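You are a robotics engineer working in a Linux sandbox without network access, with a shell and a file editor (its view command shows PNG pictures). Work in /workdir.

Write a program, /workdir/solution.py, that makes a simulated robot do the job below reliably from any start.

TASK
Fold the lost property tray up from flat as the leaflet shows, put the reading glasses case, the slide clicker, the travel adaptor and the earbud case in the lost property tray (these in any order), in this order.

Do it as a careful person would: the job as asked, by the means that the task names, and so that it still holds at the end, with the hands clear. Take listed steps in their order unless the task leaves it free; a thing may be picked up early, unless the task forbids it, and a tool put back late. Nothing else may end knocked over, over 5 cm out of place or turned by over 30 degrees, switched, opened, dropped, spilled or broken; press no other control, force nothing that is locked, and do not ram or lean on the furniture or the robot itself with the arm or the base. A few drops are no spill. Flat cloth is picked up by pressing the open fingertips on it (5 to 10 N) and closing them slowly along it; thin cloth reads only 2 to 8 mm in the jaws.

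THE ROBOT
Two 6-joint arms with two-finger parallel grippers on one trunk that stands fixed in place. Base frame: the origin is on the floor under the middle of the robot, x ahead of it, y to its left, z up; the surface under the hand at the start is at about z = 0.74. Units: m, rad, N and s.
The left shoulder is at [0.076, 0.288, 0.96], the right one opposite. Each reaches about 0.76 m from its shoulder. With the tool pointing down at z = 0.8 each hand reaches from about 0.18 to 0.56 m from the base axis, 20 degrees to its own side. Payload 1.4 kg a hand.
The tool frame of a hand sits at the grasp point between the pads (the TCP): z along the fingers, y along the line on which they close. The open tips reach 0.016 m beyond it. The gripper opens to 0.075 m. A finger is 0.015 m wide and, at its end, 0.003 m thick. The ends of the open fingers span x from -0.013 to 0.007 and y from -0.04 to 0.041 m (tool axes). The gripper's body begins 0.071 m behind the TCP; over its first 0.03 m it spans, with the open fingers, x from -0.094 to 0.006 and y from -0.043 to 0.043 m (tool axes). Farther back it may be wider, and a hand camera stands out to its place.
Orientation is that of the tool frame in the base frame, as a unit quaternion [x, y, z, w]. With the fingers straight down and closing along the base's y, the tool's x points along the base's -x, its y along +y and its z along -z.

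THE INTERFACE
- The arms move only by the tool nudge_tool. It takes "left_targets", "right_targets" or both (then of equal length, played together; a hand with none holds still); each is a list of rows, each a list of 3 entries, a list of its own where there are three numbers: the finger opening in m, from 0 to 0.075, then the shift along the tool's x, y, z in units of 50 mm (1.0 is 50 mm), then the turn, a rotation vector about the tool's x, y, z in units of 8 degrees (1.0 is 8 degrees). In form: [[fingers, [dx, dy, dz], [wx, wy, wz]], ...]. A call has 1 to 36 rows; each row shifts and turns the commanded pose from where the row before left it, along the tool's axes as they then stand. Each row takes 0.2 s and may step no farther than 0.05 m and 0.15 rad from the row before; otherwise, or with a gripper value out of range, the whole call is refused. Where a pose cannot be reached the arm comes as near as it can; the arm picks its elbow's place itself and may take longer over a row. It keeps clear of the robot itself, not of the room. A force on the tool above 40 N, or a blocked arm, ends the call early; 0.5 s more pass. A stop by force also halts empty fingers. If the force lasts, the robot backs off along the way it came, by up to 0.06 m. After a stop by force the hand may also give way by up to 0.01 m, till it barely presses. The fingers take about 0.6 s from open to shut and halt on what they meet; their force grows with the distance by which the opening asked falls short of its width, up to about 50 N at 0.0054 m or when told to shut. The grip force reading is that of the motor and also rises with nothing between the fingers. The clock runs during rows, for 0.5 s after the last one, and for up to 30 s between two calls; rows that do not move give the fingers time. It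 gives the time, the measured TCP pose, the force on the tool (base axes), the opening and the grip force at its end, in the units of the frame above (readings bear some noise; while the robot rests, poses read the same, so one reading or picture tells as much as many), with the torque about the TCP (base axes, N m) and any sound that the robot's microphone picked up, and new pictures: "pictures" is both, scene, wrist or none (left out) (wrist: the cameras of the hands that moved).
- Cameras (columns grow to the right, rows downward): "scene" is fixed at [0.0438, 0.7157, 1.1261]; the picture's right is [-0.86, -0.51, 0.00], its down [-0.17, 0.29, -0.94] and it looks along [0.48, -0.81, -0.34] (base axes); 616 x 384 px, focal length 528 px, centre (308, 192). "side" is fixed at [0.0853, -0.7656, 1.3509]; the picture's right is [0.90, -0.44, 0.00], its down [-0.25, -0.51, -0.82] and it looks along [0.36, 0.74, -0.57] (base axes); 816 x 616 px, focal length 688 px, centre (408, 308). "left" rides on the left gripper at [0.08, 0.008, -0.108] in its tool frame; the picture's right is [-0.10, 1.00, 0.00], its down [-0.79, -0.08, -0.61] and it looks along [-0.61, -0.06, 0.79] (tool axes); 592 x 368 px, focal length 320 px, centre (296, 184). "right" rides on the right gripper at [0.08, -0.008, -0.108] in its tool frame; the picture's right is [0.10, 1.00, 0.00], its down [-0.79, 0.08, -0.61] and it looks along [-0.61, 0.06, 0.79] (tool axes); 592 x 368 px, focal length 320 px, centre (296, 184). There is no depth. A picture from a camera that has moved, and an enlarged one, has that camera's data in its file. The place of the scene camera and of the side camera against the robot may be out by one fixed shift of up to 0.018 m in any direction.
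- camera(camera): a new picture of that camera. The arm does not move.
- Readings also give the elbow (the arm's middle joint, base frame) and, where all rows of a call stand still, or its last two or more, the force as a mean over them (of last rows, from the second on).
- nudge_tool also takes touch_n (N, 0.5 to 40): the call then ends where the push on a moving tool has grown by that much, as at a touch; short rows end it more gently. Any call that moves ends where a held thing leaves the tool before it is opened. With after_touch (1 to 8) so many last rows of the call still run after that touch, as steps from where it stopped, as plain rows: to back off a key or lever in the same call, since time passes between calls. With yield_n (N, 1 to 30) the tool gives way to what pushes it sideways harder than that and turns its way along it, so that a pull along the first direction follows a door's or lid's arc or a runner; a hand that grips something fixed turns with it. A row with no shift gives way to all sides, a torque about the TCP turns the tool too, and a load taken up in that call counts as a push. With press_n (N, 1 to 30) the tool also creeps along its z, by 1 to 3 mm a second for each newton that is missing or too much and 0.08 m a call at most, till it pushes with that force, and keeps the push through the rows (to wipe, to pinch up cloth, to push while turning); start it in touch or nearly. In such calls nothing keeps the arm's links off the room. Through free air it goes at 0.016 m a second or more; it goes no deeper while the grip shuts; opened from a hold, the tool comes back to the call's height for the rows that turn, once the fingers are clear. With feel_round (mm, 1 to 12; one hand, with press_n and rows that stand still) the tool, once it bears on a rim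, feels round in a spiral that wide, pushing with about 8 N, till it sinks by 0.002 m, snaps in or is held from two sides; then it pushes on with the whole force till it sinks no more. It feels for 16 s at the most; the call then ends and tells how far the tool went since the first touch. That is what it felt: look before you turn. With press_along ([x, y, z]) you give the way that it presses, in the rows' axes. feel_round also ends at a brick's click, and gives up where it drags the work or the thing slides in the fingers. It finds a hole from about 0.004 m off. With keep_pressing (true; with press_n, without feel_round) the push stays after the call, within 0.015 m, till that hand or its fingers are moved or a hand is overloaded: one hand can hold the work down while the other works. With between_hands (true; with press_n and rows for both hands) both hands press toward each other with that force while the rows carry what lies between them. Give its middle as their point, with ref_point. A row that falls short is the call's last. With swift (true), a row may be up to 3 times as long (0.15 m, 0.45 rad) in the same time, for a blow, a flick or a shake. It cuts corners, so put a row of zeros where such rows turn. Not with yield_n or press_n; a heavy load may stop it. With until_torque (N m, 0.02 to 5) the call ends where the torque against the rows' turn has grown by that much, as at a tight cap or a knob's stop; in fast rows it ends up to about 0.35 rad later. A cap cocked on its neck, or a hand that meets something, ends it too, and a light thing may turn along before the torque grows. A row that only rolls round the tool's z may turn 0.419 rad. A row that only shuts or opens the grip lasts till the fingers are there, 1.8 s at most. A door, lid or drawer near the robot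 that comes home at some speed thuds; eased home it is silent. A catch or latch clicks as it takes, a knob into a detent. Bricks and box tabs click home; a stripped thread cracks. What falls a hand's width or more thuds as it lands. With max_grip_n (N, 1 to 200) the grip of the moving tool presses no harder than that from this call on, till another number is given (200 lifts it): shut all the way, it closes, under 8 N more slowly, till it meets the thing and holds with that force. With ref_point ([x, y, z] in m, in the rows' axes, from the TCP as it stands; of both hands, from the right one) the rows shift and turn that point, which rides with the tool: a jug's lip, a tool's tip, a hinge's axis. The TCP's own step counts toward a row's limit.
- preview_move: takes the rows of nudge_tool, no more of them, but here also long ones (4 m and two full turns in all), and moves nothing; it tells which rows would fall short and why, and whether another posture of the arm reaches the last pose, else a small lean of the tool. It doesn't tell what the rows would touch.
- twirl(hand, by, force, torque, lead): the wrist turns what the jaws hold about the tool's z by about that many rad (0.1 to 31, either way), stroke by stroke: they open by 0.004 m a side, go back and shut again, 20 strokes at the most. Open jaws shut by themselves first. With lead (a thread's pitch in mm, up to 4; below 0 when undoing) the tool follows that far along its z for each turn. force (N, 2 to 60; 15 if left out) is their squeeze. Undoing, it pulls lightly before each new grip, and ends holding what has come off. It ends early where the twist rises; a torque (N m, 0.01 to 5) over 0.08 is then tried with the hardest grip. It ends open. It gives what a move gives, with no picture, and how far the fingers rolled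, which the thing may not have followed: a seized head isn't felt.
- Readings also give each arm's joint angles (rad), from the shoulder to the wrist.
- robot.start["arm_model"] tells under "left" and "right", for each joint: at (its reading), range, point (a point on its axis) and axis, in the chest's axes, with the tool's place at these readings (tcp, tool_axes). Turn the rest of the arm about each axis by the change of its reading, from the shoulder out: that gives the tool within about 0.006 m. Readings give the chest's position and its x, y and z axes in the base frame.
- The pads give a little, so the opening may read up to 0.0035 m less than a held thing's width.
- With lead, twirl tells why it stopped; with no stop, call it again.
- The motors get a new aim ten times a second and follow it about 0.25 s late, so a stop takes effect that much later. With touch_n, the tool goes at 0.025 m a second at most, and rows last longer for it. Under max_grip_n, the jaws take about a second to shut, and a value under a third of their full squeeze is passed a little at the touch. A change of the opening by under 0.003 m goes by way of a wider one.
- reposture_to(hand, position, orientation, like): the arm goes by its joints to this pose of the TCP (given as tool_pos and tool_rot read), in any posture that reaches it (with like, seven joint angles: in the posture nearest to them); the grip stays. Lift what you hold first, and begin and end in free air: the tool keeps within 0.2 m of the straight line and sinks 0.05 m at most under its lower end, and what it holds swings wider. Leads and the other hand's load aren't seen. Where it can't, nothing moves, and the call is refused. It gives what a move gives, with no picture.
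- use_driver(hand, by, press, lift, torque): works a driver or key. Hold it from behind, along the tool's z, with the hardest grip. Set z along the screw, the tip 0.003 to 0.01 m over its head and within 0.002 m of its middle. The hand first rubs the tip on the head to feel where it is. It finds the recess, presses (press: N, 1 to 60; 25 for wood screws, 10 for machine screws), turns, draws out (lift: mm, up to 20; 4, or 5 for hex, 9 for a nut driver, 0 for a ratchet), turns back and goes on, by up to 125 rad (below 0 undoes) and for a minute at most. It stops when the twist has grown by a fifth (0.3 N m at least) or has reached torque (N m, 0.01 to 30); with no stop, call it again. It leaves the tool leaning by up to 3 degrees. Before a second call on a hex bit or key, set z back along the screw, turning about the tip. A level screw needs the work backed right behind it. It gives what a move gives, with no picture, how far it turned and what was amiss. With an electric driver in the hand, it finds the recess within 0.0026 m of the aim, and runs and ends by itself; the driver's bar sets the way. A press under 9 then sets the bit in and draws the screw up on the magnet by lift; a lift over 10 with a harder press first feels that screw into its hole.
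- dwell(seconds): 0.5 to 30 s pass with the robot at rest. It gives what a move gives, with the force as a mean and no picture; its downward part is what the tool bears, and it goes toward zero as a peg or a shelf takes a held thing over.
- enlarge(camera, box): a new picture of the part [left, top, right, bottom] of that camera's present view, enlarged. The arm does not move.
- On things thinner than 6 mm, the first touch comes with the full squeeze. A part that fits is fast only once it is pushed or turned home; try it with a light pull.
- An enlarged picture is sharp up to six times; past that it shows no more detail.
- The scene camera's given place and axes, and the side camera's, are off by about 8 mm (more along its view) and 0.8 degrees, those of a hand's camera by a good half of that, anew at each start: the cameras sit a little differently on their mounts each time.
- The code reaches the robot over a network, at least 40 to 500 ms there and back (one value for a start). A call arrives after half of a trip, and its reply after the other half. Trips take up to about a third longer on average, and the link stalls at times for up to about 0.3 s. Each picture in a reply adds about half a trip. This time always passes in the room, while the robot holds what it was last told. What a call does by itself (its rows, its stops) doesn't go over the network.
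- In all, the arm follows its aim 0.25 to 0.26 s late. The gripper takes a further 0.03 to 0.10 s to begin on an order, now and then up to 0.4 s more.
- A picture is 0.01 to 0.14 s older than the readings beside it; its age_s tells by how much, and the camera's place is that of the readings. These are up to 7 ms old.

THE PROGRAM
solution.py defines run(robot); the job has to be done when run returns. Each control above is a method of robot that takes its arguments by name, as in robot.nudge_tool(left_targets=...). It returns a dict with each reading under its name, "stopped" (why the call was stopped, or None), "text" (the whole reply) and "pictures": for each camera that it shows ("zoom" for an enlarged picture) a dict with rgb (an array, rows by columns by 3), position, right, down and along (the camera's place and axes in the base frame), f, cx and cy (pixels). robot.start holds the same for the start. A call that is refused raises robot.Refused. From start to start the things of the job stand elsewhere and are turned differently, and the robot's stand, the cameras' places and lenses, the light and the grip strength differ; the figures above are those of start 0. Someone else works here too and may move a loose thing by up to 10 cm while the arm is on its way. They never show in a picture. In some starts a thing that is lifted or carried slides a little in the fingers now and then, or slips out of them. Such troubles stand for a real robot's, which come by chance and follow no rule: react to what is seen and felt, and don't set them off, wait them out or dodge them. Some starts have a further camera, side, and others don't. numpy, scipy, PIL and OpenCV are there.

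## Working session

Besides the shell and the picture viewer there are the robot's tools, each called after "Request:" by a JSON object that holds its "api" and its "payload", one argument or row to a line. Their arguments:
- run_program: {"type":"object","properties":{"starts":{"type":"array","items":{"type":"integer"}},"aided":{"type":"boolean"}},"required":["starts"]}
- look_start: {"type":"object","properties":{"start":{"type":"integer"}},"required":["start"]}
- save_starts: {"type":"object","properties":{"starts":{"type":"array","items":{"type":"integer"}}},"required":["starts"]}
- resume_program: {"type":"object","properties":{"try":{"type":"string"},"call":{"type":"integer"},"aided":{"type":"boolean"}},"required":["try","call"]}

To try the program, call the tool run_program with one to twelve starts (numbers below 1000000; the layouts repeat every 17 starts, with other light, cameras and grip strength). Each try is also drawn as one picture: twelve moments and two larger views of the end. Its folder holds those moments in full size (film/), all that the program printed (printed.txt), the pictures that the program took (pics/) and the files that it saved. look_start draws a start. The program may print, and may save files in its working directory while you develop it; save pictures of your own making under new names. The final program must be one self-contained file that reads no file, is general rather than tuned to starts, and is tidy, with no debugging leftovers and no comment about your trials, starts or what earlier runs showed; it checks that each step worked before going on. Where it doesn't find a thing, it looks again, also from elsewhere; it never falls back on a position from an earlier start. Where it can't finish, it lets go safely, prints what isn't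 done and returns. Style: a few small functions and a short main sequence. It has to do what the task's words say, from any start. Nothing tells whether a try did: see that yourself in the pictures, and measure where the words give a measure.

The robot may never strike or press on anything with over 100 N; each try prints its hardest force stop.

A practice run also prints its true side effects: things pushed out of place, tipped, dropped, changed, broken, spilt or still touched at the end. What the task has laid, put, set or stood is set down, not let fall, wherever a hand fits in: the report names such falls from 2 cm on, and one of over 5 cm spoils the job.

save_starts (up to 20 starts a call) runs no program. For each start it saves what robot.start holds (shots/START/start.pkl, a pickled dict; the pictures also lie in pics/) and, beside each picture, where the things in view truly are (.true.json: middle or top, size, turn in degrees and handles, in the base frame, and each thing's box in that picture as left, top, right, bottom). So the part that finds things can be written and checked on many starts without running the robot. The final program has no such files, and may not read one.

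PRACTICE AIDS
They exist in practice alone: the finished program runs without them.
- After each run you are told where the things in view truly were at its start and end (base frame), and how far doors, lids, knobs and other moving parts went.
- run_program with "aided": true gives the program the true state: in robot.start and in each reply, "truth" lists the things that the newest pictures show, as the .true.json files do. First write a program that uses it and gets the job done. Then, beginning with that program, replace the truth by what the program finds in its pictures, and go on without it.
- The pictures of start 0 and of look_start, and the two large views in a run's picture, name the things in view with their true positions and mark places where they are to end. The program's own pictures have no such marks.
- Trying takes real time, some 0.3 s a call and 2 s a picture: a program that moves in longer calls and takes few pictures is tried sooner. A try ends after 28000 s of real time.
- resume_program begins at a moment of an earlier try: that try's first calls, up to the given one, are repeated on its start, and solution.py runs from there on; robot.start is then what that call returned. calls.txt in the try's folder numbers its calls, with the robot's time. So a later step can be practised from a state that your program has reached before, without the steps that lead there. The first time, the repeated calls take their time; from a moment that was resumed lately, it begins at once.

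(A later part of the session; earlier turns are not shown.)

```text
truly, at the start (base frame, m): lost property tray middle [0.38, -0.021, 0.741], turned -73.0 degrees; reading glasses case middle [0.569, 0.292, 0.756], turned -27.0 degrees; lost property tray inside top [0.384, -0.02, 0.743], turned -73.0 degrees; slide clicker middle [0.444, -0.309, 0.75], turned -66.0 degrees; travel adaptor middle [0.335, -0.363, 0.759], turned -133.0 degrees; earbud case middle [0.286, 0.28, 0.752], turned -68.0 degrees; lost property tray left outer wall middle [0.336, 0.122, 0.741], turned to 0.0 degrees (shut 90.0, open 0.0); lost property tray left wall top middle [0.327, 0.15, 0.741], turned to 0.0 degrees (shut 90.0, open 0.0); lost property tray left inner wall middle [0.318, 0.178, 0.741], turned to 0.0 degrees (shut 90.0, open 0.0); lost property tray right front ear middle [0.329, -0.199, 0.741], turned to 0.0 degrees (shut 90.0, open 0.0); lost property tray left front ear middle [0.237, 0.096, 0.741], turned to 0.0 degrees (shut 90.0, open 0.0); lost property tray front wall middle [0.282, -0.052, 0.741], turned to 0.0 degrees (shut 90.0, open 0.0); lost property tray left back ear middle [0.432, 0.156, 0.741], turned to 0.0 degrees (shut 90.0, open 0.0); lost property tray right outer wall middle [0.425, -0.165, 0.741], turned to 0.0 degrees (shut 90.0, open 0.0); lost property tray right wall top middle [0.434, -0.193, 0.741], turned to 0.0 degrees (shut 90.0, open 0.0); lost property tray right inner wall middle [0.443, -0.221, 0.741], turned to 0.0 degrees (shut 90.0, open 0.0)
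truly, at the end (base frame, m): lost property tray middle [0.396, -0.003, 0.741], turned -85.0 degrees; reading glasses case middle [0.358, 0.029, 0.759], turned -174.0 degrees; lost property tray inside top [0.4, -0.002, 0.743], turned -85.0 degrees; slide clicker middle [0.44, -0.049, 0.753], turned 5.0 degrees; travel adaptor middle [0.378, -0.081, 0.762], turned 4.0 degrees; earbud case middle [0.422, 0.05, 0.755], turned -85.0 degrees; lost property tray left wall top middle [0.386, 0.117, 0.795], turned to 90.0 degrees (shut 90.0, open 0.0); lost property tray right front ear middle [0.364, -0.126, 0.768], turned to 89.6 degrees (shut 90.0, open 0.0); lost property tray right wall top middle [0.406, -0.122, 0.795], turned to 90.2 degrees (shut 90.0, open 0.0); lost property tray left front ear middle [0.343, 0.113, 0.768], turned to 89.6 degrees (shut 90.0, open 0.0); lost property tray left outer wall middle [0.385, 0.12, 0.768], turned to 89.4 degrees (shut 90.0, open 0.0); lost property tray right outer wall middle [0.407, -0.126, 0.768], turned to 89.4 degrees (shut 90.0, open 0.0); lost property tray left inner wall middle [0.386, 0.113, 0.768], turned to 89.2 degrees (shut 90.0, open 0.0); lost property tray right inner wall middle [0.406, -0.119, 0.768], turned to 89.1 degrees (shut 90.0, open 0.0); lost property tray left back ear middle [0.429, 0.121, 0.769], turned to 89.6 degrees (shut 90.0, open 0.0); lost property tray right back ear middle [0.45, -0.119, 0.769], turned to 89.6 degrees (shut 90.0, open 0.0)
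truly, parts that move: lost property tray left outer wall turns from 90 (shut) to 0 (open) degrees: 0 at the start, 0 to 90.6 on the way, 89.4 at the end; lost property tray left wall top turns from 90 (shut) to 0 (open) degrees: 0 at the start, -0.2 to 106.8 on the way, 90 at the end; lost property tray left inner wall turns from 90 (shut) to 0 (open) degrees: 0 at the start, 0 to 110.1 on the way, 89.2 at the end; lost property tray right front ear turns from 90 (shut) to 0 (open) degrees: 0 at the start, -5.6 to 151.9 on the way, 89.6 at the end; lost property tray left front ear turns from 90 (shut) to 0 (open) degrees: 0 at the start, -5.6 to 151.8 on the way, 89.6 at the end; lost property tray front wall turns from 90 (shut) to 0 (open) degrees: 0 at the start, 0 to 138.5 on the way, 87.9 at the end; lost property tray left back ear turns from 90 (shut) to 0 (open) degrees: 0 at the start, -20.6 to 150.7 on the way, 89.6 at the end; lost property tray right outer wall turns from 90 (shut) to 0 (open) degrees: 0 at the start, 0 to 90.5 on the way, 89.4 at the end
The tray is folded and the four things are in it.

start 106: the program ran to its end; ended at 1142 s after 487 calls; force stops 0; side effects: none; picture: runs/116_start106/film.png
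truly, at the start (base frame, m): lost property tray middle [0.401, -0.001, 0.741], turned 97.0 degrees; reading glasses case middle [0.439, 0.33, 0.756], turned -54.0 degrees; lost property tray inside top [0.397, -0.002, 0.743], turned 97.0 degrees; slide clicker middle [0.426, -0.485, 0.75], turned 120.0 degrees; travel adaptor middle [0.309, -0.352, 0.759], turned -102.0 degrees; earbud case middle [0.292, 0.314, 0.752], turned 23.0 degrees; lost property tray right back ear middle [0.282, 0.14, 0.741], turned to 0.0 degrees (shut 90.0, open 0.0); lost property tray left back ear middle [0.318, -0.166, 0.741], turned to 0.0 degrees (shut 90.0, open 0.0); lost property tray left outer wall middle [0.419, -0.15, 0.741], turned to 0.0 degrees (shut 90.0, open 0.0); lost property tray left wall top middle [0.422, -0.18, 0.741], turned to 0.0 degrees (shut 90.0, open 0.0); lost property tray right outer wall middle [0.384, 0.148, 0.741], turned to 0.0 degrees (shut 90.0, open 0.0); lost property tray left inner wall middle [0.426, -0.209, 0.741], turned to 0.0 degrees (shut 90.0, open 0.0); lost property tray right wall top middle [0.38, 0.177, 0.741], turned to 0.0 degrees (shut 90.0, open 0.0); lost property tray right inner wall middle [0.377, 0.207, 0.741], turned to 0.0 degrees (shut 90.0, open 0.0); lost property tray back wall middle [0.299, -0.013, 0.741], turned to 0.0 degrees (shut 90.0, open 0.0); lost property tray left front ear middle [0.521, -0.143, 0.741], turned to 0.0 degrees (shut 90.0, open 0.0)
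truly, at the end (base frame, m): lost property tray middle [0.407, 0.001, 0.741], turned 91.0 degrees; reading glasses case middle [0.366, 0.043, 0.759], turned -178.0 degrees; lost property tray inside top [0.403, 0.001, 0.743], turned 91.0 degrees; slide clicker middle [0.445, -0.045, 0.753], turned -178.0 degrees; travel adaptor middle [0.384, -0.075, 0.762], turned 0.0 degrees; earbud case middle [0.434, 0.05, 0.755], turned -86.0 degrees; lost property tray right wall top middle [0.405, 0.121, 0.795], turned to 87.1 degrees (shut 90.0, open 0.0); lost property tray right back ear middle [0.363, 0.12, 0.767], turned to 89.6 degrees (shut 90.0, open 0.0); lost property tray left wall top middle [0.41, -0.119, 0.794], turned to 93.4 degrees (shut 90.0, open 0.0); lost property tray left back ear middle [0.367, -0.12, 0.767], turned to 89.6 degrees (shut 90.0, open 0.0); lost property tray right outer wall middle [0.405, 0.125, 0.768], turned to 89.5 degrees (shut 90.0, open 0.0); lost property tray left outer wall middle [0.41, -0.122, 0.768], turned to 89.5 degrees (shut 90.0, open 0.0); lost property tray right inner wall middle [0.405, 0.117, 0.769], turned to 92.1 degrees (shut 90.0, open 0.0); lost property tray left inner wall middle [0.409, -0.115, 0.768], turned to 85.9 degrees (shut 90.0, open 0.0); lost property tray right front ear middle [0.447, 0.122, 0.767], turned to 89.6 degrees (shut 90.0, open 0.0); lost property tray left front ear middle [0.451, -0.118, 0.767], turned to 89.6 degrees (shut 90.0, open 0.0)
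truly, parts that move: lost property tray right back ear turns from 90 (shut) to 0 (open) degrees: 0 at the start, -4.6 to 151.1 on the way, 89.6 at the end; lost property tray left back ear turns from 90 (shut) to 0 (open) degrees: 0 at the start, -4.6 to 150.5 on the way, 89.6 at the end; lost property tray left outer wall turns from 90 (shut) to 0 (open) degrees: 0 at the start, 0 to 90.5 on the way, 89.5 at the end; lost property tray left wall top turns from 90 (shut) to 0 (open) degrees: 0 at the start, -0.1 to 110.3 on the way, 93.4 at the end; lost property tray right outer wall turns from 90 (shut) to 0 (open) degrees: 0 at the start, 0 to 90.5 on the way, 89.5 at the end; lost property tray left inner wall turns from 90 (shut) to 0 (open) degrees: 0 at the start, -0.7 to 108.6 on the way, 85.9 at the end; lost property tray right wall top turns from 90 (shut) to 0 (open) degrees: 0 at the start, -0.3 to 102.9 on the way, 87.1 at the end; lost property tray right inner wall turns from 90 (shut) to 0 (open) degrees: 0 at the start, -0.3 to 109.7 on the way, 92.1 at the end
The tray is folded and the four things are in it.

start 107: the program ran to its end; ended at 1091 s after 517 calls; force stops 0; side effects: none; picture: runs/116_start107/film.png
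truly, at the start (base frame, m): lost property tray middle [0.52, -0.026, 0.741], turned -111.0 degrees; reading glasses case middle [0.489, 0.335, 0.756], turned -113.0 degrees; lost property tray inside top [0.524, -0.028, 0.743], turned -111.0 degrees; slide clicker middle [0.529, -0.332, 0.75], turned 32.0 degrees; travel adaptor middle [0.383, -0.288, 0.759], turned -9.0 degrees; earbud case middle [0.363, 0.217, 0.752], turned -16.0 degrees; lost property tray right front ear middle [0.37, -0.135, 0.741], turned to 0.0 degrees (shut 90.0, open 0.0); lost property tray front wall middle [0.423, 0.01, 0.741], turned to 0.0 degrees (shut 90.0, open 0.0); lost property tray right outer wall middle [0.467, -0.167, 0.741], turned to 0.0 degrees (shut 90.0, open 0.0); lost property tray right wall top middle [0.457, -0.195, 0.741], turned to 0.0 degrees (shut 90.0, open 0.0); lost property tray right inner wall middle [0.447, -0.222, 0.741], turned to 0.0 degrees (shut 90.0, open 0.0); lost property tray left front ear middle [0.479, 0.154, 0.741], turned to 0.0 degrees (shut 90.0, open 0.0); lost property tray right back ear middle [0.561, -0.206, 0.741], turned to 0.0 degrees (shut 90.0, open 0.0); lost property tray left outer wall middle [0.573, 0.114, 0.741], turned to 0.0 degrees (shut 90.0, open 0.0); lost property tray left wall top middle [0.583, 0.142, 0.741], turned to 0.0 degrees (shut 90.0, open 0.0); lost property tray left inner wall middle [0.593, 0.17, 0.741], turned to 0.0 degrees (shut 90.0, open 0.0)
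truly, at the end (base frame, m): lost property tray middle [0.399, -0.036, 0.741], turned -89.0 degrees; reading glasses case middle [0.364, 0.007, 0.759], turned -179.0 degrees; lost property tray inside top [0.403, -0.036, 0.743], turned -89.0 degrees; slide clicker middle [0.44, -0.086, 0.753], turned -177.0 degrees; travel adaptor middle [0.374, -0.113, 0.762], turned -178.0 degrees; earbud case middle [0.428, 0.019, 0.755], turned -89.0 degrees; lost property tray right wall top middle [0.401, -0.156, 0.794], turned to 91.9 degrees (shut 90.0, open 0.0); lost property tray right outer wall middle [0.402, -0.159, 0.768], turned to 89.5 degrees (shut 90.0, open 0.0); lost property tray right inner wall middle [0.401, -0.152, 0.768], turned to 87.3 degrees (shut 90.0, open 0.0); lost property tray right back ear middle [0.445, -0.155, 0.769], turned to 89.6 degrees (shut 90.0, open 0.0); lost property tray left wall top middle [0.396, 0.085, 0.795], turned to 86.9 degrees (shut 90.0, open 0.0); lost property tray left front ear middle [0.354, 0.084, 0.767], turned to 89.6 degrees (shut 90.0, open 0.0); lost property tray left outer wall middle [0.396, 0.088, 0.768], turned to 89.5 degrees (shut 90.0, open 0.0); lost property tray left inner wall middle [0.396, 0.081, 0.769], turned to 92.3 degrees (shut 90.0, open 0.0); lost property tray front wall middle [0.322, -0.037, 0.768], turned to 89.2 degrees (shut 90.0, open 0.0); lost property tray left back ear middle [0.44, 0.085, 0.769], turned to 89.6 degrees (shut 90.0, open 0.0)
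truly, parts that move: lost property tray right front ear turns from 90 (shut) to 0 (open) degrees: 0 at the start, -4.9 to 151.1 on the way, 89.6 at the end; lost property tray front wall turns from 90 (shut) to 0 (open) degrees: 0 at the start, 0 to 138.1 on the way, 89.2 at the end; lost property tray right outer wall turns from 90 (shut) to 0 (open) degrees: 0 at the start, 0 to 90.5 on the way, 89.5 at the end; lost property tray right wall top turns from 90 (shut) to 0 (open) degrees: 0 at the start, -0.2 to 102.6 on the way, 91.9 at the end; lost property tray right inner wall turns from 90 (shut) to 0 (open) degrees: 0 at the start, -0.1 to 99.5 on the way, 87.3 at the end; lost property tray left front ear turns from 90 (shut) to 0 (open) degrees: 0 at the start, -4.9 to 152.1 on the way, 89.6 at the end; lost property tray right back ear turns from 90 (shut) to 0 (open) degrees: 0 at the start, -19.6 to 150.4 on the way, 89.6 at the end; lost property tray left outer wall turns from 90 (shut) to 0 (open) degrees: 0 at the start, -0.1 to 90.7 on the way, 89.5 at the end
The tray is folded and the four things are in it.

start 108: the program ran to its end; ended at 941 s after 462 calls; force stops 1, the hardest at 40 N; side effects: none; picture: runs/116_start108/film.png
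truly, at the start (base frame, m): lost property tray middle [0.43, 0.115, 0.741], turned -110.0 degrees; reading glasses case middle [0.57, 0.425, 0.756], turned -70.0 degrees; lost property tray inside top [0.434, 0.113, 0.743], turned -110.0 degrees; slide clicker middle [0.6, -0.181, 0.75], turned -5.0 degrees; travel adaptor middle [0.464, -0.306, 0.759], turned -87.0 degrees; earbud case middle [0.327, 0.382, 0.752], turned 48.0 degrees; lost property tray left front ear middle [0.387, 0.295, 0.741], turned to 0.0 degrees (shut 90.0, open 0.0); lost property tray front wall middle [0.333, 0.15, 0.741], turned to 0.0 degrees (shut 90.0, open 0.0); lost property tray left outer wall middle [0.482, 0.256, 0.741], turned to 0.0 degrees (shut 90.0, open 0.0); lost property tray left wall top middle [0.492, 0.284, 0.741], turned to 0.0 degrees (shut 90.0, open 0.0); lost property tray left inner wall middle [0.502, 0.311, 0.741], turned to 0.0 degrees (shut 90.0, open 0.0); lost property tray right front ear middle [0.282, 0.005, 0.741], turned to 0.0 degrees (shut 90.0, open 0.0); lost property tray left back ear middle [0.579, 0.225, 0.741], turned to 0.0 degrees (shut 90.0, open 0.0); lost property tray back wall middle [0.527, 0.08, 0.741], turned to 0.0 degrees (shut 90.0, open 0.0); lost property tray right outer wall middle [0.379, -0.026, 0.741], turned to 0.0 degrees (shut 90.0, open 0.0); lost property tray right wall top middle [0.369, -0.054, 0.741], turned to 0.0 degrees (shut 90.0, open 0.0)
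truly, at the end (base frame, m): lost property tray middle [0.402, 0.063, 0.741], turned -90.0 degrees; reading glasses case middle [0.366, 0.101, 0.759], turned -179.0 degrees; lost property tray inside top [0.406, 0.063, 0.743], turned -90.0 degrees; slide clicker middle [0.445, 0.032, 0.753], turned 2.0 degrees; travel adaptor middle [0.378, -0.001, 0.762], turned 0.0 degrees; earbud case middle [0.433, 0.128, 0.755], turned -89.0 degrees; lost property tray left wall top middle [0.401, 0.183, 0.795], turned to 85.7 degrees (shut 90.0, open 0.0); lost property tray left front ear middle [0.358, 0.182, 0.767], turned to 89.6 degrees (shut 90.0, open 0.0); lost property tray left outer wall middle [0.401, 0.186, 0.768], turned to 89.5 degrees (shut 90.0, open 0.0); lost property tray left inner wall middle [0.401, 0.179, 0.769], turned to 93.5 degrees (shut 90.0, open 0.0); lost property tray left back ear middle [0.444, 0.183, 0.769], turned to 89.6 degrees (shut 90.0, open 0.0); lost property tray front wall middle [0.325, 0.062, 0.768], turned to 89.3 degrees (shut 90.0, open 0.0); lost property tray right wall top middle [0.402, -0.058, 0.794], turned to 93.9 degrees (shut 90.0, open 0.0); lost property tray right front ear middle [0.36, -0.058, 0.767], turned to 89.6 degrees (shut 90.0, open 0.0); lost property tray right outer wall middle [0.402, -0.061, 0.768], turned to 89.5 degrees (shut 90.0, open 0.0); lost property tray right inner wall middle [0.402, -0.054, 0.768], turned to 85.3 degrees (shut 90.0, open 0.0)
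truly, parts that move: lost property tray left front ear turns from 90 (shut) to 0 (open) degrees: 0 at the start, -4.6 to 151.8 on the way, 89.6 at the end; lost property tray front wall turns from 90 (shut) to 0 (open) degrees: 0 at the start, 0 to 137.9 on the way, 89.3 at the end; lost property tray left outer wall turns from 90 (shut) to 0 (open) degrees: 0 at the start, 0 to 90.7 on the way, 89.5 at the end; lost property tray left wall top turns from 90 (shut) to 0 (open) degrees: 0 at the start, -0.2 to 102.2 on the way, 85.7 at the end; lost property tray left inner wall turns from 90 (shut) to 0 (open) degrees: 0 at the start, -0.2 to 112.1 on the way, 93.5 at the end; lost property tray right front ear turns from 90 (shut) to 0 (open) degrees: 0 at the start, -4.6 to 152.6 on the way, 89.6 at the end; lost property tray left back ear turns from 90 (shut) to 0 (open) degrees: 0 at the start, -22.7 to 150.6 on the way, 89.6 at the end; lost property tray back wall turns from 90 (shut) to 0 (open) degrees: 0 at the start, 0 to 144.3 on the way, 86.4 at the end
The tray is folded and the four things are in it.

start 109: the program ran to its end; ended at 994 s after 491 calls; force stops 0; side effects: none; picture: runs/116_start109/film.png
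truly, at the start (base frame, m): lost property tray middle [0.378, -0.047, 0.741], turned -76.0 degrees; reading glasses case middle [0.582, 0.212, 0.756], turned -90.0 degrees; lost property tray inside top [0.382, -0.046, 0.743], turned -76.0 degrees; slide clicker middle [0.365, -0.382, 0.75], turned 137.0 degrees; travel adaptor middle [0.308, -0.497, 0.759], turned -142.0 degrees; earbud case middle [0.223, 0.219, 0.752], turned -16.0 degrees; lost property tray left front ear middle [0.243, 0.079, 0.741], turned to 0.0 degrees (shut 90.0, open 0.0); lost property tray right front ear middle [0.315, -0.221, 0.741], turned to 0.0 degrees (shut 90.0, open 0.0); lost property tray right inner wall middle [0.427, -0.25, 0.741], turned to 0.0 degrees (shut 90.0, open 0.0); lost property tray right wall top middle [0.42, -0.222, 0.741], turned to 0.0 degrees (shut 90.0, open 0.0); lost property tray left outer wall middle [0.343, 0.099, 0.741], turned to 0.0 degrees (shut 90.0, open 0.0); lost property tray front wall middle [0.278, -0.071, 0.741], turned to 0.0 degrees (shut 90.0, open 0.0); lost property tray right outer wall middle [0.413, -0.193, 0.741], turned to 0.0 degrees (shut 90.0, open 0.0); lost property tray left wall top middle [0.336, 0.128, 0.741], turned to 0.0 degrees (shut 90.0, open 0.0); lost property tray left inner wall middle [0.329, 0.157, 0.741], turned to 0.0 degrees (shut 90.0, open 0.0); lost property tray left back ear middle [0.441, 0.127, 0.741], turned to 0.0 degrees (shut 90.0, open 0.0)
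truly, at the end (base frame, m): lost property tray middle [0.399, -0.031, 0.741], turned -87.0 degrees; reading glasses case middle [0.361, 0.006, 0.759], turned -177.0 degrees; lost property tray inside top [0.403, -0.031, 0.743], turned -87.0 degrees; slide clicker middle [0.441, -0.071, 0.753], turned -179.0 degrees; travel adaptor middle [0.382, -0.108, 0.762], turned 5.0 degrees; earbud case middle [0.429, 0.024, 0.755], turned -81.0 degrees; lost property tray right front ear middle [0.363, -0.154, 0.767], turned to 89.6 degrees (shut 90.0, open 0.0); lost property tray right wall top middle [0.406, -0.151, 0.794], turned to 92.3 degrees (shut 90.0, open 0.0); lost property tray right outer wall middle [0.406, -0.155, 0.768], turned to 89.5 degrees (shut 90.0, open 0.0); lost property tray right inner wall middle [0.405, -0.148, 0.768], turned to 87.0 degrees (shut 90.0, open 0.0); lost property tray left wall top middle [0.392, 0.089, 0.795], turned to 85.4 degrees (shut 90.0, open 0.0); lost property tray left front ear middle [0.35, 0.086, 0.767], turned to 89.6 degrees (shut 90.0, open 0.0); lost property tray right back ear middle [0.449, -0.149, 0.769], turned to 89.6 degrees (shut 90.0, open 0.0); lost property tray left outer wall middle [0.392, 0.092, 0.768], turned to 89.5 degrees (shut 90.0, open 0.0); lost property tray left inner wall middle [0.393, 0.085, 0.769], turned to 93.8 degrees (shut 90.0, open 0.0); lost property tray left back ear middle [0.436, 0.091, 0.769], turned to 89.6 degrees (shut 90.0, open 0.0)
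truly, parts that move: lost property tray left front ear turns from 90 (shut) to 0 (open) degrees: 0 at the start, -4.7 to 152.1 on the way, 89.6 at the end; lost property tray right front ear turns from 90 (shut) to 0 (open) degrees: 0 at the start, -4.7 to 151.3 on the way, 89.6 at the end; lost property tray right inner wall turns from 90 (shut) to 0 (open) degrees: 0 at the start, -0.1 to 110.9 on the way, 87 at the end; lost property tray right wall top turns from 90 (shut) to 0 (open) degrees: 0 at the start, -0.2 to 104.2 on the way, 92.3 at the end; lost property tray left outer wall turns from 90 (shut) to 0 (open) degrees: 0 at the start, 0 to 91.1 on the way, 89.5 at the end; lost property tray front wall turns from 90 (shut) to 0 (open) degrees: 0 at the start, 0 to 138 on the way, 89.7 at the end; lost property tray right outer wall turns from 90 (shut) to 0 (open) degrees: 0 at the start, 0 to 90.5 on the way, 89.5 at the end; lost property tray left wall top turns from 90 (shut) to 0 (open) degrees: 0 at the start, -0.2 to 106.9 on the way, 85.4 at the end
The tray is folded and the four things are in it.

start 110: the program ran to its end; ended at 956 s after 505 calls; force stops 0; side effects: none; picture: runs/116_start110/film.png
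truly, at the start (base frame, m): lost property tray middle [0.408, -0.037, 0.741], turned 73.0 degrees; reading glasses case middle [0.442, 0.473, 0.756], turned -33.0 degrees; lost property tray inside top [0.404, -0.036, 0.743], turned 73.0 degrees; slide clicker middle [0.551, -0.238, 0.75], turned -83.0 degrees; travel adaptor middle [0.299, -0.332, 0.759], turned -121.0 degrees; earbud case middle [0.323, 0.353, 0.752], turned 34.0 degrees; lost property tray right back ear middle [0.356, 0.141, 0.741], turned to 0.0 degrees (shut 90.0, open 0.0); lost property tray left back ear middle [0.265, -0.154, 0.741], turned to 0.0 degrees (shut 90.0, open 0.0); lost property tray left outer wall middle [0.364, -0.18, 0.741], turned to 0.0 degrees (shut 90.0, open 0.0); lost property tray back wall middle [0.309, -0.007, 0.741], turned to 0.0 degrees (shut 90.0, open 0.0); lost property tray left wall top middle [0.355, -0.209, 0.741], turned to 0.0 degrees (shut 90.0, open 0.0); lost property tray left inner wall middle [0.346, -0.237, 0.741], turned to 0.0 degrees (shut 90.0, open 0.0); lost property tray right outer wall middle [0.452, 0.107, 0.741], turned to 0.0 degrees (shut 90.0, open 0.0); lost property tray right wall top middle [0.46, 0.135, 0.741], turned to 0.0 degrees (shut 90.0, open 0.0); lost property tray right inner wall middle [0.469, 0.163, 0.741], turned to 0.0 degrees (shut 90.0, open 0.0); lost property tray left front ear middle [0.46, -0.214, 0.741], turned to 0.0 degrees (shut 90.0, open 0.0)
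truly, at the end (base frame, m): lost property tray middle [0.413, -0.028, 0.741], turned 88.0 degrees; reading glasses case middle [0.38, 0.011, 0.759], turned 178.0 degrees; lost property tray inside top [0.409, -0.028, 0.743], turned 88.0 degrees; slide clicker middle [0.452, -0.078, 0.753], turned -1.0 degrees; travel adaptor middle [0.389, -0.1, 0.762], turned -3.0 degrees; earbud case middle [0.448, 0.031, 0.755], turned -88.0 degrees; lost property tray left wall top middle [0.408, -0.149, 0.794], turned to 91.1 degrees (shut 90.0, open 0.0); lost property tray left back ear middle [0.366, -0.147, 0.768], turned to 89.6 degrees (shut 90.0, open 0.0); lost property tray left outer wall middle [0.408, -0.152, 0.768], turned to 89.4 degrees (shut 90.0, open 0.0); lost property tray left inner wall middle [0.408, -0.145, 0.768], turned to 88.1 degrees (shut 90.0, open 0.0); lost property tray right back ear middle [0.375, 0.093, 0.768], turned to 89.6 degrees (shut 90.0, open 0.0); lost property tray left front ear middle [0.452, -0.15, 0.769], turned to 89.6 degrees (shut 90.0, open 0.0); lost property tray right wall top middle [0.418, 0.092, 0.795], turned to 88.9 degrees (shut 90.0, open 0.0); lost property tray right outer wall middle [0.418, 0.095, 0.768], turned to 89.4 degrees (shut 90.0, open 0.0); lost property tray right inner wall middle [0.417, 0.088, 0.769], turned to 90.3 degrees (shut 90.0, open 0.0); lost property tray right front ear middle [0.462, 0.09, 0.769], turned to 89.6 degrees (shut 90.0, open 0.0)
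truly, parts that move: lost property tray right back ear turns from 90 (shut) to 0 (open) degrees: 0 at the start, -3.3 to 152.5 on the way, 89.6 at the end; lost property tray left back ear turns from 90 (shut) to 0 (open) degrees: 0 at the start, -3.3 to 151.7 on the way, 89.6 at the end; lost property tray left outer wall turns from 90 (shut) to 0 (open) degrees: 0 at the start, 0 to 90.5 on the way, 89.4 at the end; lost property tray back wall turns from 90 (shut) to 0 (open) degrees: 0 at the start, 0 to 136.9 on the way, 88.8 at the end; lost property tray left wall top turns from 90 (shut) to 0 (open) degrees: 0 at the start, -0.3 to 103.1 on the way, 91.1 at the end; lost property tray left inner wall turns from 90 (shut) to 0 (open) degrees: 0 at the start, 0 to 111 on the way, 88.1 at the end; lost property tray right outer wall turns from 90 (shut) to 0 (open) degrees: 0 at the start, 0 to 90.8 on the way, 89.4 at the end; lost property tray right wall top turns from 90 (shut) to 0 (open) degrees: 0 at the start, -0.1 to 105.3 on the way, 88.9 at the end
The tray is folded and the four things are in it.

start 111: the program ran to its end; ended at 998 s after 488 calls; force stops 1, the hardest at 40 N; side effects: none; picture: runs/116_start111/film.png
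truly, at the start (base frame, m): lost property tray middle [0.34, 0.124, 0.741], turned 105.0 degrees; reading glasses case middle [0.372, 0.541, 0.756], turned -35.0 degrees; lost property tray inside top [0.336, 0.123, 0.743], turned 105.0 degrees; slide clicker middle [0.344, -0.373, 0.75], turned 92.0 degrees; travel adaptor middle [0.503, -0.25, 0.759], turned 161.0 degrees; earbud case middle [0.251, 0.458, 0.752], turned 92.0 degrees; lost property tray right front ear middle [0.398, 0.299, 0.741], turned to 0.0 degrees (shut 90.0, open 0.0); lost property tray right outer wall middle [0.301, 0.269, 0.741], turned to 0.0 degrees (shut 90.0, open 0.0); lost property tray right wall top middle [0.293, 0.298, 0.741], turned to 0.0 degrees (shut 90.0, open 0.0); lost property tray right inner wall middle [0.286, 0.326, 0.741], turned to 0.0 degrees (shut 90.0, open 0.0); lost property tray front wall middle [0.439, 0.151, 0.741], turned to 0.0 degrees (shut 90.0, open 0.0); lost property tray right back ear middle [0.201, 0.246, 0.741], turned to 0.0 degrees (shut 90.0, open 0.0); lost property tray back wall middle [0.24, 0.097, 0.741], turned to 0.0 degrees (shut 90.0, open 0.0); lost property tray left outer wall middle [0.379, -0.021, 0.741], turned to 0.0 degrees (shut 90.0, open 0.0); lost property tray left front ear middle [0.478, 0.001, 0.741], turned to 0.0 degrees (shut 90.0, open 0.0); lost property tray left wall top middle [0.387, -0.05, 0.741], turned to 0.0 degrees (shut 90.0, open 0.0)
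truly, at the end (base frame, m): lost property tray middle [0.41, 0.043, 0.741], turned 94.0 degrees; reading glasses case middle [0.372, 0.077, 0.759], turned -176.0 degrees; lost property tray inside top [0.406, 0.043, 0.743], turned 94.0 degrees; slide clicker middle [0.451, 0.003, 0.753], turned -179.0 degrees; travel adaptor middle [0.399, -0.037, 0.762], turned -175.0 degrees; earbud case middle [0.442, 0.092, 0.755], turned -86.0 degrees; lost property tray right wall top middle [0.402, 0.163, 0.795], turned to 89.3 degrees (shut 90.0, open 0.0); lost property tray right back ear middle [0.36, 0.16, 0.767], turned to 89.6 degrees (shut 90.0, open 0.0); lost property tray right outer wall middle [0.402, 0.167, 0.768], turned to 89.5 degrees (shut 90.0, open 0.0); lost property tray right inner wall middle [0.402, 0.16, 0.768], turned to 89.9 degrees (shut 90.0, open 0.0); lost property tray right front ear middle [0.446, 0.166, 0.769], turned to 89.6 degrees (shut 90.0, open 0.0); lost property tray left back ear middle [0.376, -0.079, 0.767], turned to 89.6 degrees (shut 90.0, open 0.0); lost property tray left wall top middle [0.418, -0.077, 0.794], turned to 94.0 degrees (shut 90.0, open 0.0); lost property tray left outer wall middle [0.418, -0.08, 0.768], turned to 89.5 degrees (shut 90.0, open 0.0); lost property tray left inner wall middle [0.417, -0.073, 0.768], turned to 85.2 degrees (shut 90.0, open 0.0); lost property tray back wall middle [0.333, 0.038, 0.768], turned to 90.0 degrees (shut 90.0, open 0.0)
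truly, parts that move: lost property tray right front ear turns from 90 (shut) to 0 (open) degrees: 0 at the start, -23.1 to 151.4 on the way, 89.6 at the end; lost property tray right outer wall turns from 90 (shut) to 0 (open) degrees: 0 at the start, -0.1 to 90.6 on the way, 89.5 at the end; lost property tray right wall top turns from 90 (shut) to 0 (open) degrees: 0 at the start, -0.2 to 99 on the way, 89.3 at the end; lost property tray right inner wall turns from 90 (shut) to 0 (open) degrees: 0 at the start, 0 to 110.2 on the way, 89.9 at the end; lost property tray front wall turns from 90 (shut) to 0 (open) degrees: 0 at the start, 0 to 144.5 on the way, 85.5 at the end; lost property tray right back ear turns from 90 (shut) to 0 (open) degrees: 0 at the start, -1.2 to 151.4 on the way, 89.6 at the end; lost property tray back wall turns from 90 (shut) to 0 (open) degrees: 0 at the start, 0 to 131.8 on the way, 90 at the end; lost property tray left outer wall turns from 90 (shut) to 0 (open) degrees: 0 at the start, -0.2 to 90.5 on the way, 89.5 at the end
The tray is folded and the four things are in it.
```

```bash
cd /workdir/runs; for s in 101 102; do echo == $s; sed -n '/CKPT fold_ears/,$p' 116_start$s/log.txt | cut -c1-150 | tail -75; done; grep -h "stand hinge\|wedge\|roll failed\|squeeze failed" 116_start{100,103,104,105,106,107,108,109,110,111}/log.txt | tr '\n' ';'
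```

```text
== 101
CKPT fold_ears 267 t=642 real=794
wedge hinge 118 [43. 21.]
stand hinge 118
  SOUND click, click seat_tabs:1358<lock_end:1383<fold_end:1406<fold_ends:1416
seat True 2 call 323
wedge hinge -122 [43. 22.]
stand hinge -126
roll failed [13. 55.]
stand hinge -85
roll failed [15. 56.]
stand hinge -37
squeeze failed 0
squeeze failed 0
squeeze failed 0
squeeze failed 0
Stopped: the tabs of an end wall do not click. Not done: fold the end walls up and lock them; put the things in the tray
== 102
CKPT fold_ears 300 t=648 real=793
  miss 0.13 look:882<fold_end:1398<fold_en
wedge hinge 119 [42. 21.]
stand hinge 121
  SOUND click, click seat_tabs:1361<lock_end:1383<fold_end:1406<fold_ends:1416
seat True 2 call 355
wedge hinge -117 [41. 21.]
stand hinge -119
  STOP 399 the held thing left the tool; the commanded p  squeeze_end:1341<lock_end:1383<fold_end:1406<fold_ends:1416
  SOUND click, click seat_tabs:1361<lock_end:1383<fold_end:1406<fold_ends:1416
seat True 2 call 420
CKPT fold_ends 427 t=871 real=1071
  miss 0.12 tray_view:1647<stow:1655<fill_
pick readin [ 0.385  0.399  0.    18.    10.     0.   ] w52 g24.8 call 437
down readin True [ 0.353 -0.004]
pick slide  [ 0.67  -0.347  0.    42.    45.     0.   ] w33 g24.3 call 456
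down slide  True [ 0.485 -0.48 ]
pick slide  [  0.507  -0.493   0.    -22.     20.      0.   ] w34 g24.0 call 474
down slide  True [ 0.425 -0.078]
  miss 0.31 tray_view:1647<stow:1655<fill_
pick earbud [ 0.33   0.279  0.    -6.    10.     0.   ] w46 g24.5 call 490
  lower False [ 0. -1. 17.]
down earbud False [0.391 0.016]
down earbud True [0.38 0.38]
  miss 0.28 tray_view:1647<stow:1655<fill_
pick earbud [ 0.366  0.382  0.    14.    10.     0.   ] w46 g24.2 call 513
  lower False [ 0. -3. 19.]
down earbud False [0.387 0.014]
down earbud True [0.38 0.38]
  miss 0.29 tray_view:1647<stow:1655<fill_
pick earbud [ 0.375  0.383  0.    14.    10.     0.   ] w46 g24.8 call 537
  lower False [-1. -2. 18.]
down earbud False [0.388 0.013]
down earbud True [0.38 0.38]
  miss 0.26 tray_view:1647<stow:1655<fill_
pick earbud [ 0.38   0.381  0.    10.    10.     0.   ] w46 g29.7 call 562
  lower False [ 1. -2. 16.]
down earbud False [0.387 0.011]
down earbud True [0.38 0.38]
  miss 0.23 tray_view:1647<stow:1655<fill_
pick earbud [ 0.374  0.38   0.    10.    10.     0.   ] w46 g24.2 call 587
  lower False [ 2. -2. 18.]
down earbud False [0.387 0.01 ]
down earbud True [0.38 0.38]
  miss 0.27 tray_view:1647<stow:1655<fill_
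pick earbud [ 0.374  0.38   0.    14.    10.     0.   ] w46 g29.4 call 611
  lower False [ 1. -1. 18.]
down earbud False [0.388 0.009]
down earbud True [0.38 0.38]
  miss 0.26 tray_view:1647<stow:1655<fill_
pick earbud [ 0.376  0.382  0.    14.    10.     0.   ] w46 g24.2 call 635
  lower False [ 0. -1. 18.]
down earbud False [0.389 0.008]
down earbud True [0.38 0.38]
Stopped: the earbud case cannot be put in. Not done: put the things in the tray
wedge hinge 121 [44. 21.];stand hinge 124;  STOP 348 the force on the tool passed its limit at 40   wedge_end:1294<fold_end:1404<fold_ends:1416;wedge hinge -122 [45. 20.];stand hinge -126;wedge hinge 123 [35. 24.];stand hinge 122;wedge hinge -122 [44. 20.];stand hinge -122;wedge hinge 111 [40. 18.];stand hinge 113;wedge hinge -117 [47. 19.];stand hinge -120;wedge hinge 118 [44. 20.];stand hinge 121;  STOP 373 the force on the tool passed its limit at 40   wedge_end:1294<fold_end:1404<fold_ends:1416;wedge hinge -117 [47. 20.];stand hinge -121;wedge hinge 117 [44. 19.];stand hinge 117;wedge hinge -120 [42. 24.];stand hinge -121;wedge hinge 123 [43. 20.];stand hinge 123;wedge hinge -119 [41. 21.];stand hinge -119;  STOP 254 the force on the tool passed its limit at 40   wedge_end:1294<fold_end:1404<fold_ends:1416;wedge hinge 118 [49. 22.];stand hinge 121;wedge hinge -122 [45. 20.];stand hinge -124;wedge hinge 120 [44. 23.];stand hinge 121;wedge hinge -120 [42. 22.];stand hinge -121;wedge hinge 120 [43. 20.];stand hinge 122;wedge hinge -122 [41. 20.];stand hinge -124;  STOP 300 the force on the tool passed its limit at 40   wedge_end:1294<fold_end:1404<fold_ends:1416;wedge hinge 122 [44. 21.];stand hinge 125;wedge hinge -119 [42. 24.];stand hinge -121;
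```

```bash
cd /workdir/final; cat d_items.py
```

```text
# ---------------------------------------------------------------- the things

# A hold is the array (x, y, z, yaw, pitch, roll) of a hand on a thing; z is the height of the thing's bottom.
LIFT = np.array([0, 0, 1.0, 0, 0, 0])
CARRY_HEIGHT = 0.085
FOUND = 0.3              # the least likeness of a thing in a picture
FIRM = 6                 # the least grip force on a held thing, N


def holding(hold, gap=None, down=0):
    x, y, z, yaw, pitch, roll = hold
    return Way(np.array([x, y, TABLE + z + 0.02 + 0.035 * abs(sin(roll))]),
               rot_z(yaw) @ rot(np.radians([roll, -pitch, 0])) @ DOWN, gap, np.r_[-down * UP, 0, 0, 0])


def above(arm, hold):
    """A hold raised to carrying height, and drawn in where the arm is near its full stretch."""
    outward = hold[:2] - arm.pivots[1][:2]
    return hold + np.r_[-np.clip(norm(outward) - 0.555, 0, 0.04) * outward / norm(outward), CARRY_HEIGHT, 0, 0, 0]


def peering(arm, hold, name):
    """Above a hold and so far behind it that the whole thing is in the picture."""
    back = ITEMS[name].size[0] / 2 - 0.025 + 0.0011 * max(hold[4], 0)
    return holding(above(arm, hold) + [-back * cos(hold[3]), -back * sin(hold[3]), 0.005, 0, 0, 0], OPEN)


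def bearing(arm, spot):
    return np.degrees(np.arctan2(*(spot[:2] - arm.pivots[1][:2])[::-1]))


def within_reach(arm, hold, bend=0):
    """Whether the hand gets to a hold and up from it, with its camera and body clear of the robot's stand."""
    way = holding(hold)
    clear = (way.point + np.array([(0.08, 0, -0.108), (-0.085, 0, -0.085)]) @ way.axes.T)[:, 0].min() > 0.203
    return clear and arm.reaches(way, bend=bend) and arm.reaches(holding(above(arm, hold)), bend=bend)


def in_tray(rig, spot):
    return (np.abs(rig.local(np.r_[spot[:2], 0])[:2]) < [FLOOR_X - 0.008, FLOOR_Y - 0.015]).all()


def choose_hold(rig, arm, name):
    """The easiest hold across a thing's width."""
    x, y, turn = spot = rig.spots[name]
    z, ahead, easy = 2 * HALF_CARD * in_tray(rig, spot), bearing(arm, spot), 20 if x > 0.5 else 10
    holds = [np.array([x, y, z, yaw, pitch, roll]) for yaw in turn + np.array([-180, 0, 180]) if abs(yaw) < 150
             for pitch in (-40, -35, *range(-30, 50, 10), 45, 50) for roll in (0, 8, -8, 16, -16, 20, -20, 24, -24)]
    holds.sort(key=lambda hold: abs(hold[3] - ahead) / 8 + abs(hold[4] - easy) + 2.5 * abs(hold[5]))
    for bend in (0.6, 0):
        for hold in holds:
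            if within_reach(arm, hold, bend) and arm.reaches(peering(arm, hold, name), 0.03, bend):
                return hold
    raise Failed(f'the {name} is out of reach')


def sight(rig, name, spot, half):
    """Looks for a thing round a spot; True if it is there."""
    arm = rig.arm_at(spot[1])
    rig.home(rig.other(arm))
    pic = rig.photo(arm, safe_view(arm, np.r_[spot[:2], TABLE], 0.28, bearing(arm, spot)))
    score, seen = candidates([pic], name, spot[:2], (half, half), on_card=in_tray(rig, spot))[0]
    if score > FOUND:
        rig.spots[name] = seen
    return score > FOUND


def search(rig, name, sides):
    """Tries the likeliest places in the pictures of both sides, and then the tray."""
    places = [place for arm, pics in zip(rig.arms, sides)
              for place in candidates(pics, name, (0.47, 0.33 * arm.side), (0.3, 0.33), count=3)]
    for score, spot in sorted(places, key=lambda place: -place[0]):
        if score > 0.1 and sight(rig, name, spot, 0.04):
            return True
    return sight(rig, name, rig.pose, 0.12)


def find(rig, name):
    """Brings a thing's spot up to date."""
    if name in rig.spots and sight(rig, name, rig.spots[name], 0.13):
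        return
    for turn in (-20, 10, -40):
        rig.home()
        if search(rig, name, [side_views(rig, arm, turn) for arm in rig.arms]):
            return
    raise Failed(f'the {name} was not found')


def holds_item(arm, name):
    return arm.grip > FIRM and min(ITEMS[name].size) - 0.008 < arm.width < ITEMS[name].size[1] + 0.008


def aim_at(rig, arm, name):
    """The hold on a thing as seen from just above it, or None if it is no longer there."""
    for _ in range(3):
        spot, hold = rig.spots[name], choose_hold(rig, arm, name)
        pic = rig.photo(arm, peering(arm, hold, name))
        score, seen = candidates([pic], name, spot[:2], (0.05, 0.05), 0.002, 4, in_tray(rig, spot))[0]
        turn = (seen[2] - spot[2] + 90) % 180 - 90
        unmoved = norm(seen[:2] - spot[:2]) < 0.016 and abs(turn) < 15
        if score < (FOUND / 2 if unmoved else FOUND):
            return None
        rig.spots[name] = seen
        if unmoved:
            return hold + [*(seen[:2] - spot[:2]), 0, turn, 0, 0]
    return None


def lower(rig, arm, hold, tolerance, down=0):
    """Down to a hold; False if the hand is kept higher than that."""
    way = holding(hold, None, down)
    return rig.go(arm, way, step=0.012, hold=1) and arm.true()[0][2] < way.point[2] + tolerance


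def open_and_rise(rig, arm):
    rig.go(arm, Way(*arm.true(), min(OPEN, arm.width + 0.011)), hold=3, max_grip_n=200)
    rig.rise(arm, max(0.02, TABLE + 0.13 - arm.goal[0][2]))


def pick(rig, arm, name):
    """Grips a thing and lifts it; gives the hold, or None with the hand empty and clear."""
    hold, (_, width, height) = aim_at(rig, arm, name), ITEMS[name].size
    if hold is None:
        return None
    rig.go(arm, holding(above(arm, hold), min(OPEN, width + 0.03)), holding(hold + (height + 0.012) * LIFT), hold=1)
    rig.settle(arm, 0.002)
    if lower(rig, arm, hold, 0.009) and rig.go(arm, holding(hold, 0), hold=6, max_grip_n=28) and holds_item(arm, name):
        rig.go(arm, holding(above(arm, hold)), step=0.02, hold=1)
        if holds_item(arm, name):
            return hold
    open_and_rise(rig, arm)
    return None


def carry(rig, arm, hold, place):
    """From above one hold to above another; False if the hand does not get there."""
    ways = [holding(way) for way in np.linspace(above(arm, hold), place + CARRY_HEIGHT * LIFT, 7)[1:]]
    if not rig.go(arm, *ways, step=0.02, hold=1) and arm.grip > FIRM:
        rig.recover(arm)
        rig.go(arm, ways[-1], step=0.02, hold=1)
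    rig.settle(arm, 0.002)
    return norm(arm.true()[0] - ways[-1].point) < 0.015


def set_down(rig, arm, name, hold, place, entry=None):
    """Carries a held thing over and sets it down; False if it is lost on the way or meets something."""
    entry = place if entry is None else entry
    if (carry(rig, arm, hold, entry) and holds_item(arm, name) and lower(rig, arm, entry + 0.032 * LIFT, 0.012)
            and lower(rig, arm, place + 0.015 * LIFT, 0.012) and lower(rig, arm, place, 0.017, 3)):
        rig.spots[name] = place[[0, 1, 3]]
        open_and_rise(rig, arm)
        return True
    if holds_item(arm, name):
        rig.go(arm, Way(np.r_[arm.true()[0][:2], holding(place + CARRY_HEIGHT * LIFT).point[2]], arm.goal[1]))
    else:
        rig.spots[name] = np.r_[arm.true()[0][:2], 0]
        open_and_rise(rig, arm)
    return False


def swept(rig, points):
    """Which points of the table the blank, or a hand at its ends, may pass over in the folding."""
    hit = np.zeros(points.shape[:-1], bool)
    for goal in (work_pose(rig, 0.39), work_pose(rig, lever_x(rig))):
        for pose in np.linspace(rig.pose, goal, 6):
            x, y = np.moveaxis(np.abs((points - pose[:2]) @ rot_z(pose[2])[:2, :2]), -1, 0)
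            hit |= (x < 0.14) & (y < 0.205) | (x < 0.09) & (y < 0.245)
        hit |= (x < 0.07) & (y < 0.29)
    return hit


def footprint(name, spot, margin=0.0):
    half = np.array(ITEMS[name].size[:2]) / 2 + margin
    points = np.array([(u, v) for u in np.linspace(-1, 1, 41) for v in np.linspace(-1, 1, 21)])
    return points * half @ rot_z(spot[2])[:2, :2].T + spot[:2]


def free_place(rig, arm, name, pitch):
    """A hold on free table on the hand's side, away from the tray and the other things."""
    cell, corner, (near, right, left) = 0.005, np.array([0.15, -0.7]), rig.bounds
    grid = table_grid(corner, (110, 280), cell)[..., :2]
    x, y = grid[..., 0], grid[..., 1]
    taken = swept(rig, grid) | (x < near) | (y < right) | (y > left)
    for other, spot in rig.spots.items():
        cells = ((footprint(other, spot, 0.012) - corner) / cell).round().astype(int)
        taken[tuple(np.clip(cells, 0, np.array(taken.shape) - 1).T)] |= other != name
    room = cell * cv2.distanceTransform(np.uint8(~taken), cv2.DIST_L2, 5)
    cost = 0.1 * np.hypot(x - 0.38, y - 0.38 * arm.side) - np.minimum(room, ITEMS[name].size[0] / 2 + 0.035)
    usable = (room > 0.04) & (x > 0.26) & (x < 0.52) & (y * arm.side > 0.2)
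    for spot in grid[usable][np.argsort(cost[usable])][::3]:
        place = np.array([*spot, 0, bearing(arm, spot), pitch, 0])
        if within_reach(arm, place):
            return place
    raise Failed(f'there is no room to put the {name} aside')


def put_aside(rig, arm, name, hold):
    """Sets a held thing on free table or, failing that, back where it was taken from."""
    place = free_place(rig, arm, name, min(hold[4], 40))
    if not set_down(rig, arm, name, hold, place) and holds_item(arm, name):
        if not set_down(rig, arm, name, place, hold) and holds_item(arm, name):
            raise Failed(f'the {name} cannot be set down')


def clear_way(rig):
    """Finds the table's edges and the things, and puts those aside that lie in the way of the folding."""
    sides = [side_views(rig, arm) for arm in rig.arms]
    rig.bounds = table_bounds(sum(sides, []))
    for name in ITEMS:
        if not search(rig, name, sides):
            find(rig, name)
    for name in ITEMS:
        for _ in range(5):
            if not swept(rig, footprint(name, rig.spots[name])).any():
                break
            arm = rig.arm_at(rig.spots[name][1])
            rig.home()
            hold = pick(rig, arm, name)
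            if hold is not None:
                put_aside(rig, arm, name, hold)
            find(rig, name)
    rig.home()
    look(rig, rig.arm_at(rig.pose[1]))


def tray_view(rig, arm):
    rig.home()
    pic = rig.photo(arm, safe_view(arm, rig.world(0, 0.04 * arm.side, 0), 0.28, -70 * arm.side))
    observe(rig, [pic], doubt=0.2)
    return pic


def stow(rig, name):
    """Sets one thing down at its place in the tray, going in where there is most room."""
    for _ in range(7):
        arm = rig.arm_at(rig.spots[name][1])
        tray_view(rig, arm)
        find(rig, name)
        hold = pick(rig, arm, name) if arm is rig.arm_at(rig.spots[name][1]) else None
        if hold is None:
            continue
        slot = np.array(ITEMS[name].slot)
        place, entry = (np.r_[rig.world(*spot, 0)[:2], 2 * HALF_CARD, rig.pose[2] - 90 * arm.side, hold[4], 0]
                        for spot in (slot, slot * (0.6 if ITEMS[name].size[0] > 0.1 else 1)))
        if -10 <= hold[4] <= 20 and within_reach(arm, place):
            if set_down(rig, arm, name, hold, place, entry):
                return
            if holds_item(arm, name):
                carry(rig, arm, entry, hold)
        if holds_item(arm, name):
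            put_aside(rig, arm, name, hold)
    raise Failed(f'the {name} cannot be put in')


def missing_items(rig):
    """The things that neither hand's camera sees in the tray."""
    missing = list(ITEMS)
    for arm in rig.arms:
        pic = tray_view(rig, arm)
        for name in missing[:]:
            score, spot = candidates([pic], name, rig.pose[:2], (0.07, 0.11), on_card=True)[0]
            if score > FOUND and in_tray(rig, spot):
                missing.remove(name)
    return missing


def fill_tray(rig):
    missing = list(ITEMS)
    for _ in range(3):
        for name in missing:
            stow(rig, name)
        missing = missing_items(rig)
        if not missing:
            return
    raise Failed('not in the tray: ' + ', '.join(missing))


# ---------------------------------------------------------------- the job

def let_go(rig):
    """Sets down whatever a hand holds, opens the fingers and takes the hands clear."""
    for arm in rig.arms:
        try:
            if arm.gap == 0 and arm.width > 0.015:
                point, axes = arm.true()
                rig.go(arm, Way(np.r_[point[:2], TABLE + 0.02], axes), step=0.01, touch_n=12)
            open_and_rise(rig, arm)
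            rig.home(arm)
        except (Failed, rig.robot.Refused) as trouble:
            print(f'The {arm.name} hand is not clear: {trouble}')


STEPS = (('find the blank', survey),
         ('make room for the folding', clear_way),
         ('fold the long walls up', raise_long_walls),
         ('fold the ears in', fold_ears),
         ('fold the end walls up and lock them', fold_ends),
         ('put the things in the tray', fill_tray))


def run(robot):
    rig = Rig(robot)
    for i, (_, step) in enumerate(STEPS):
        try:
            step(rig)
        except (Failed, robot.Refused) as trouble:
            let_go(rig)
            print(f'Stopped: {trouble}. Not done:', '; '.join(label for label, _ in STEPS[i:]))
            return
    rig.home()
    print('The tray is folded and the four things are in it.')
```

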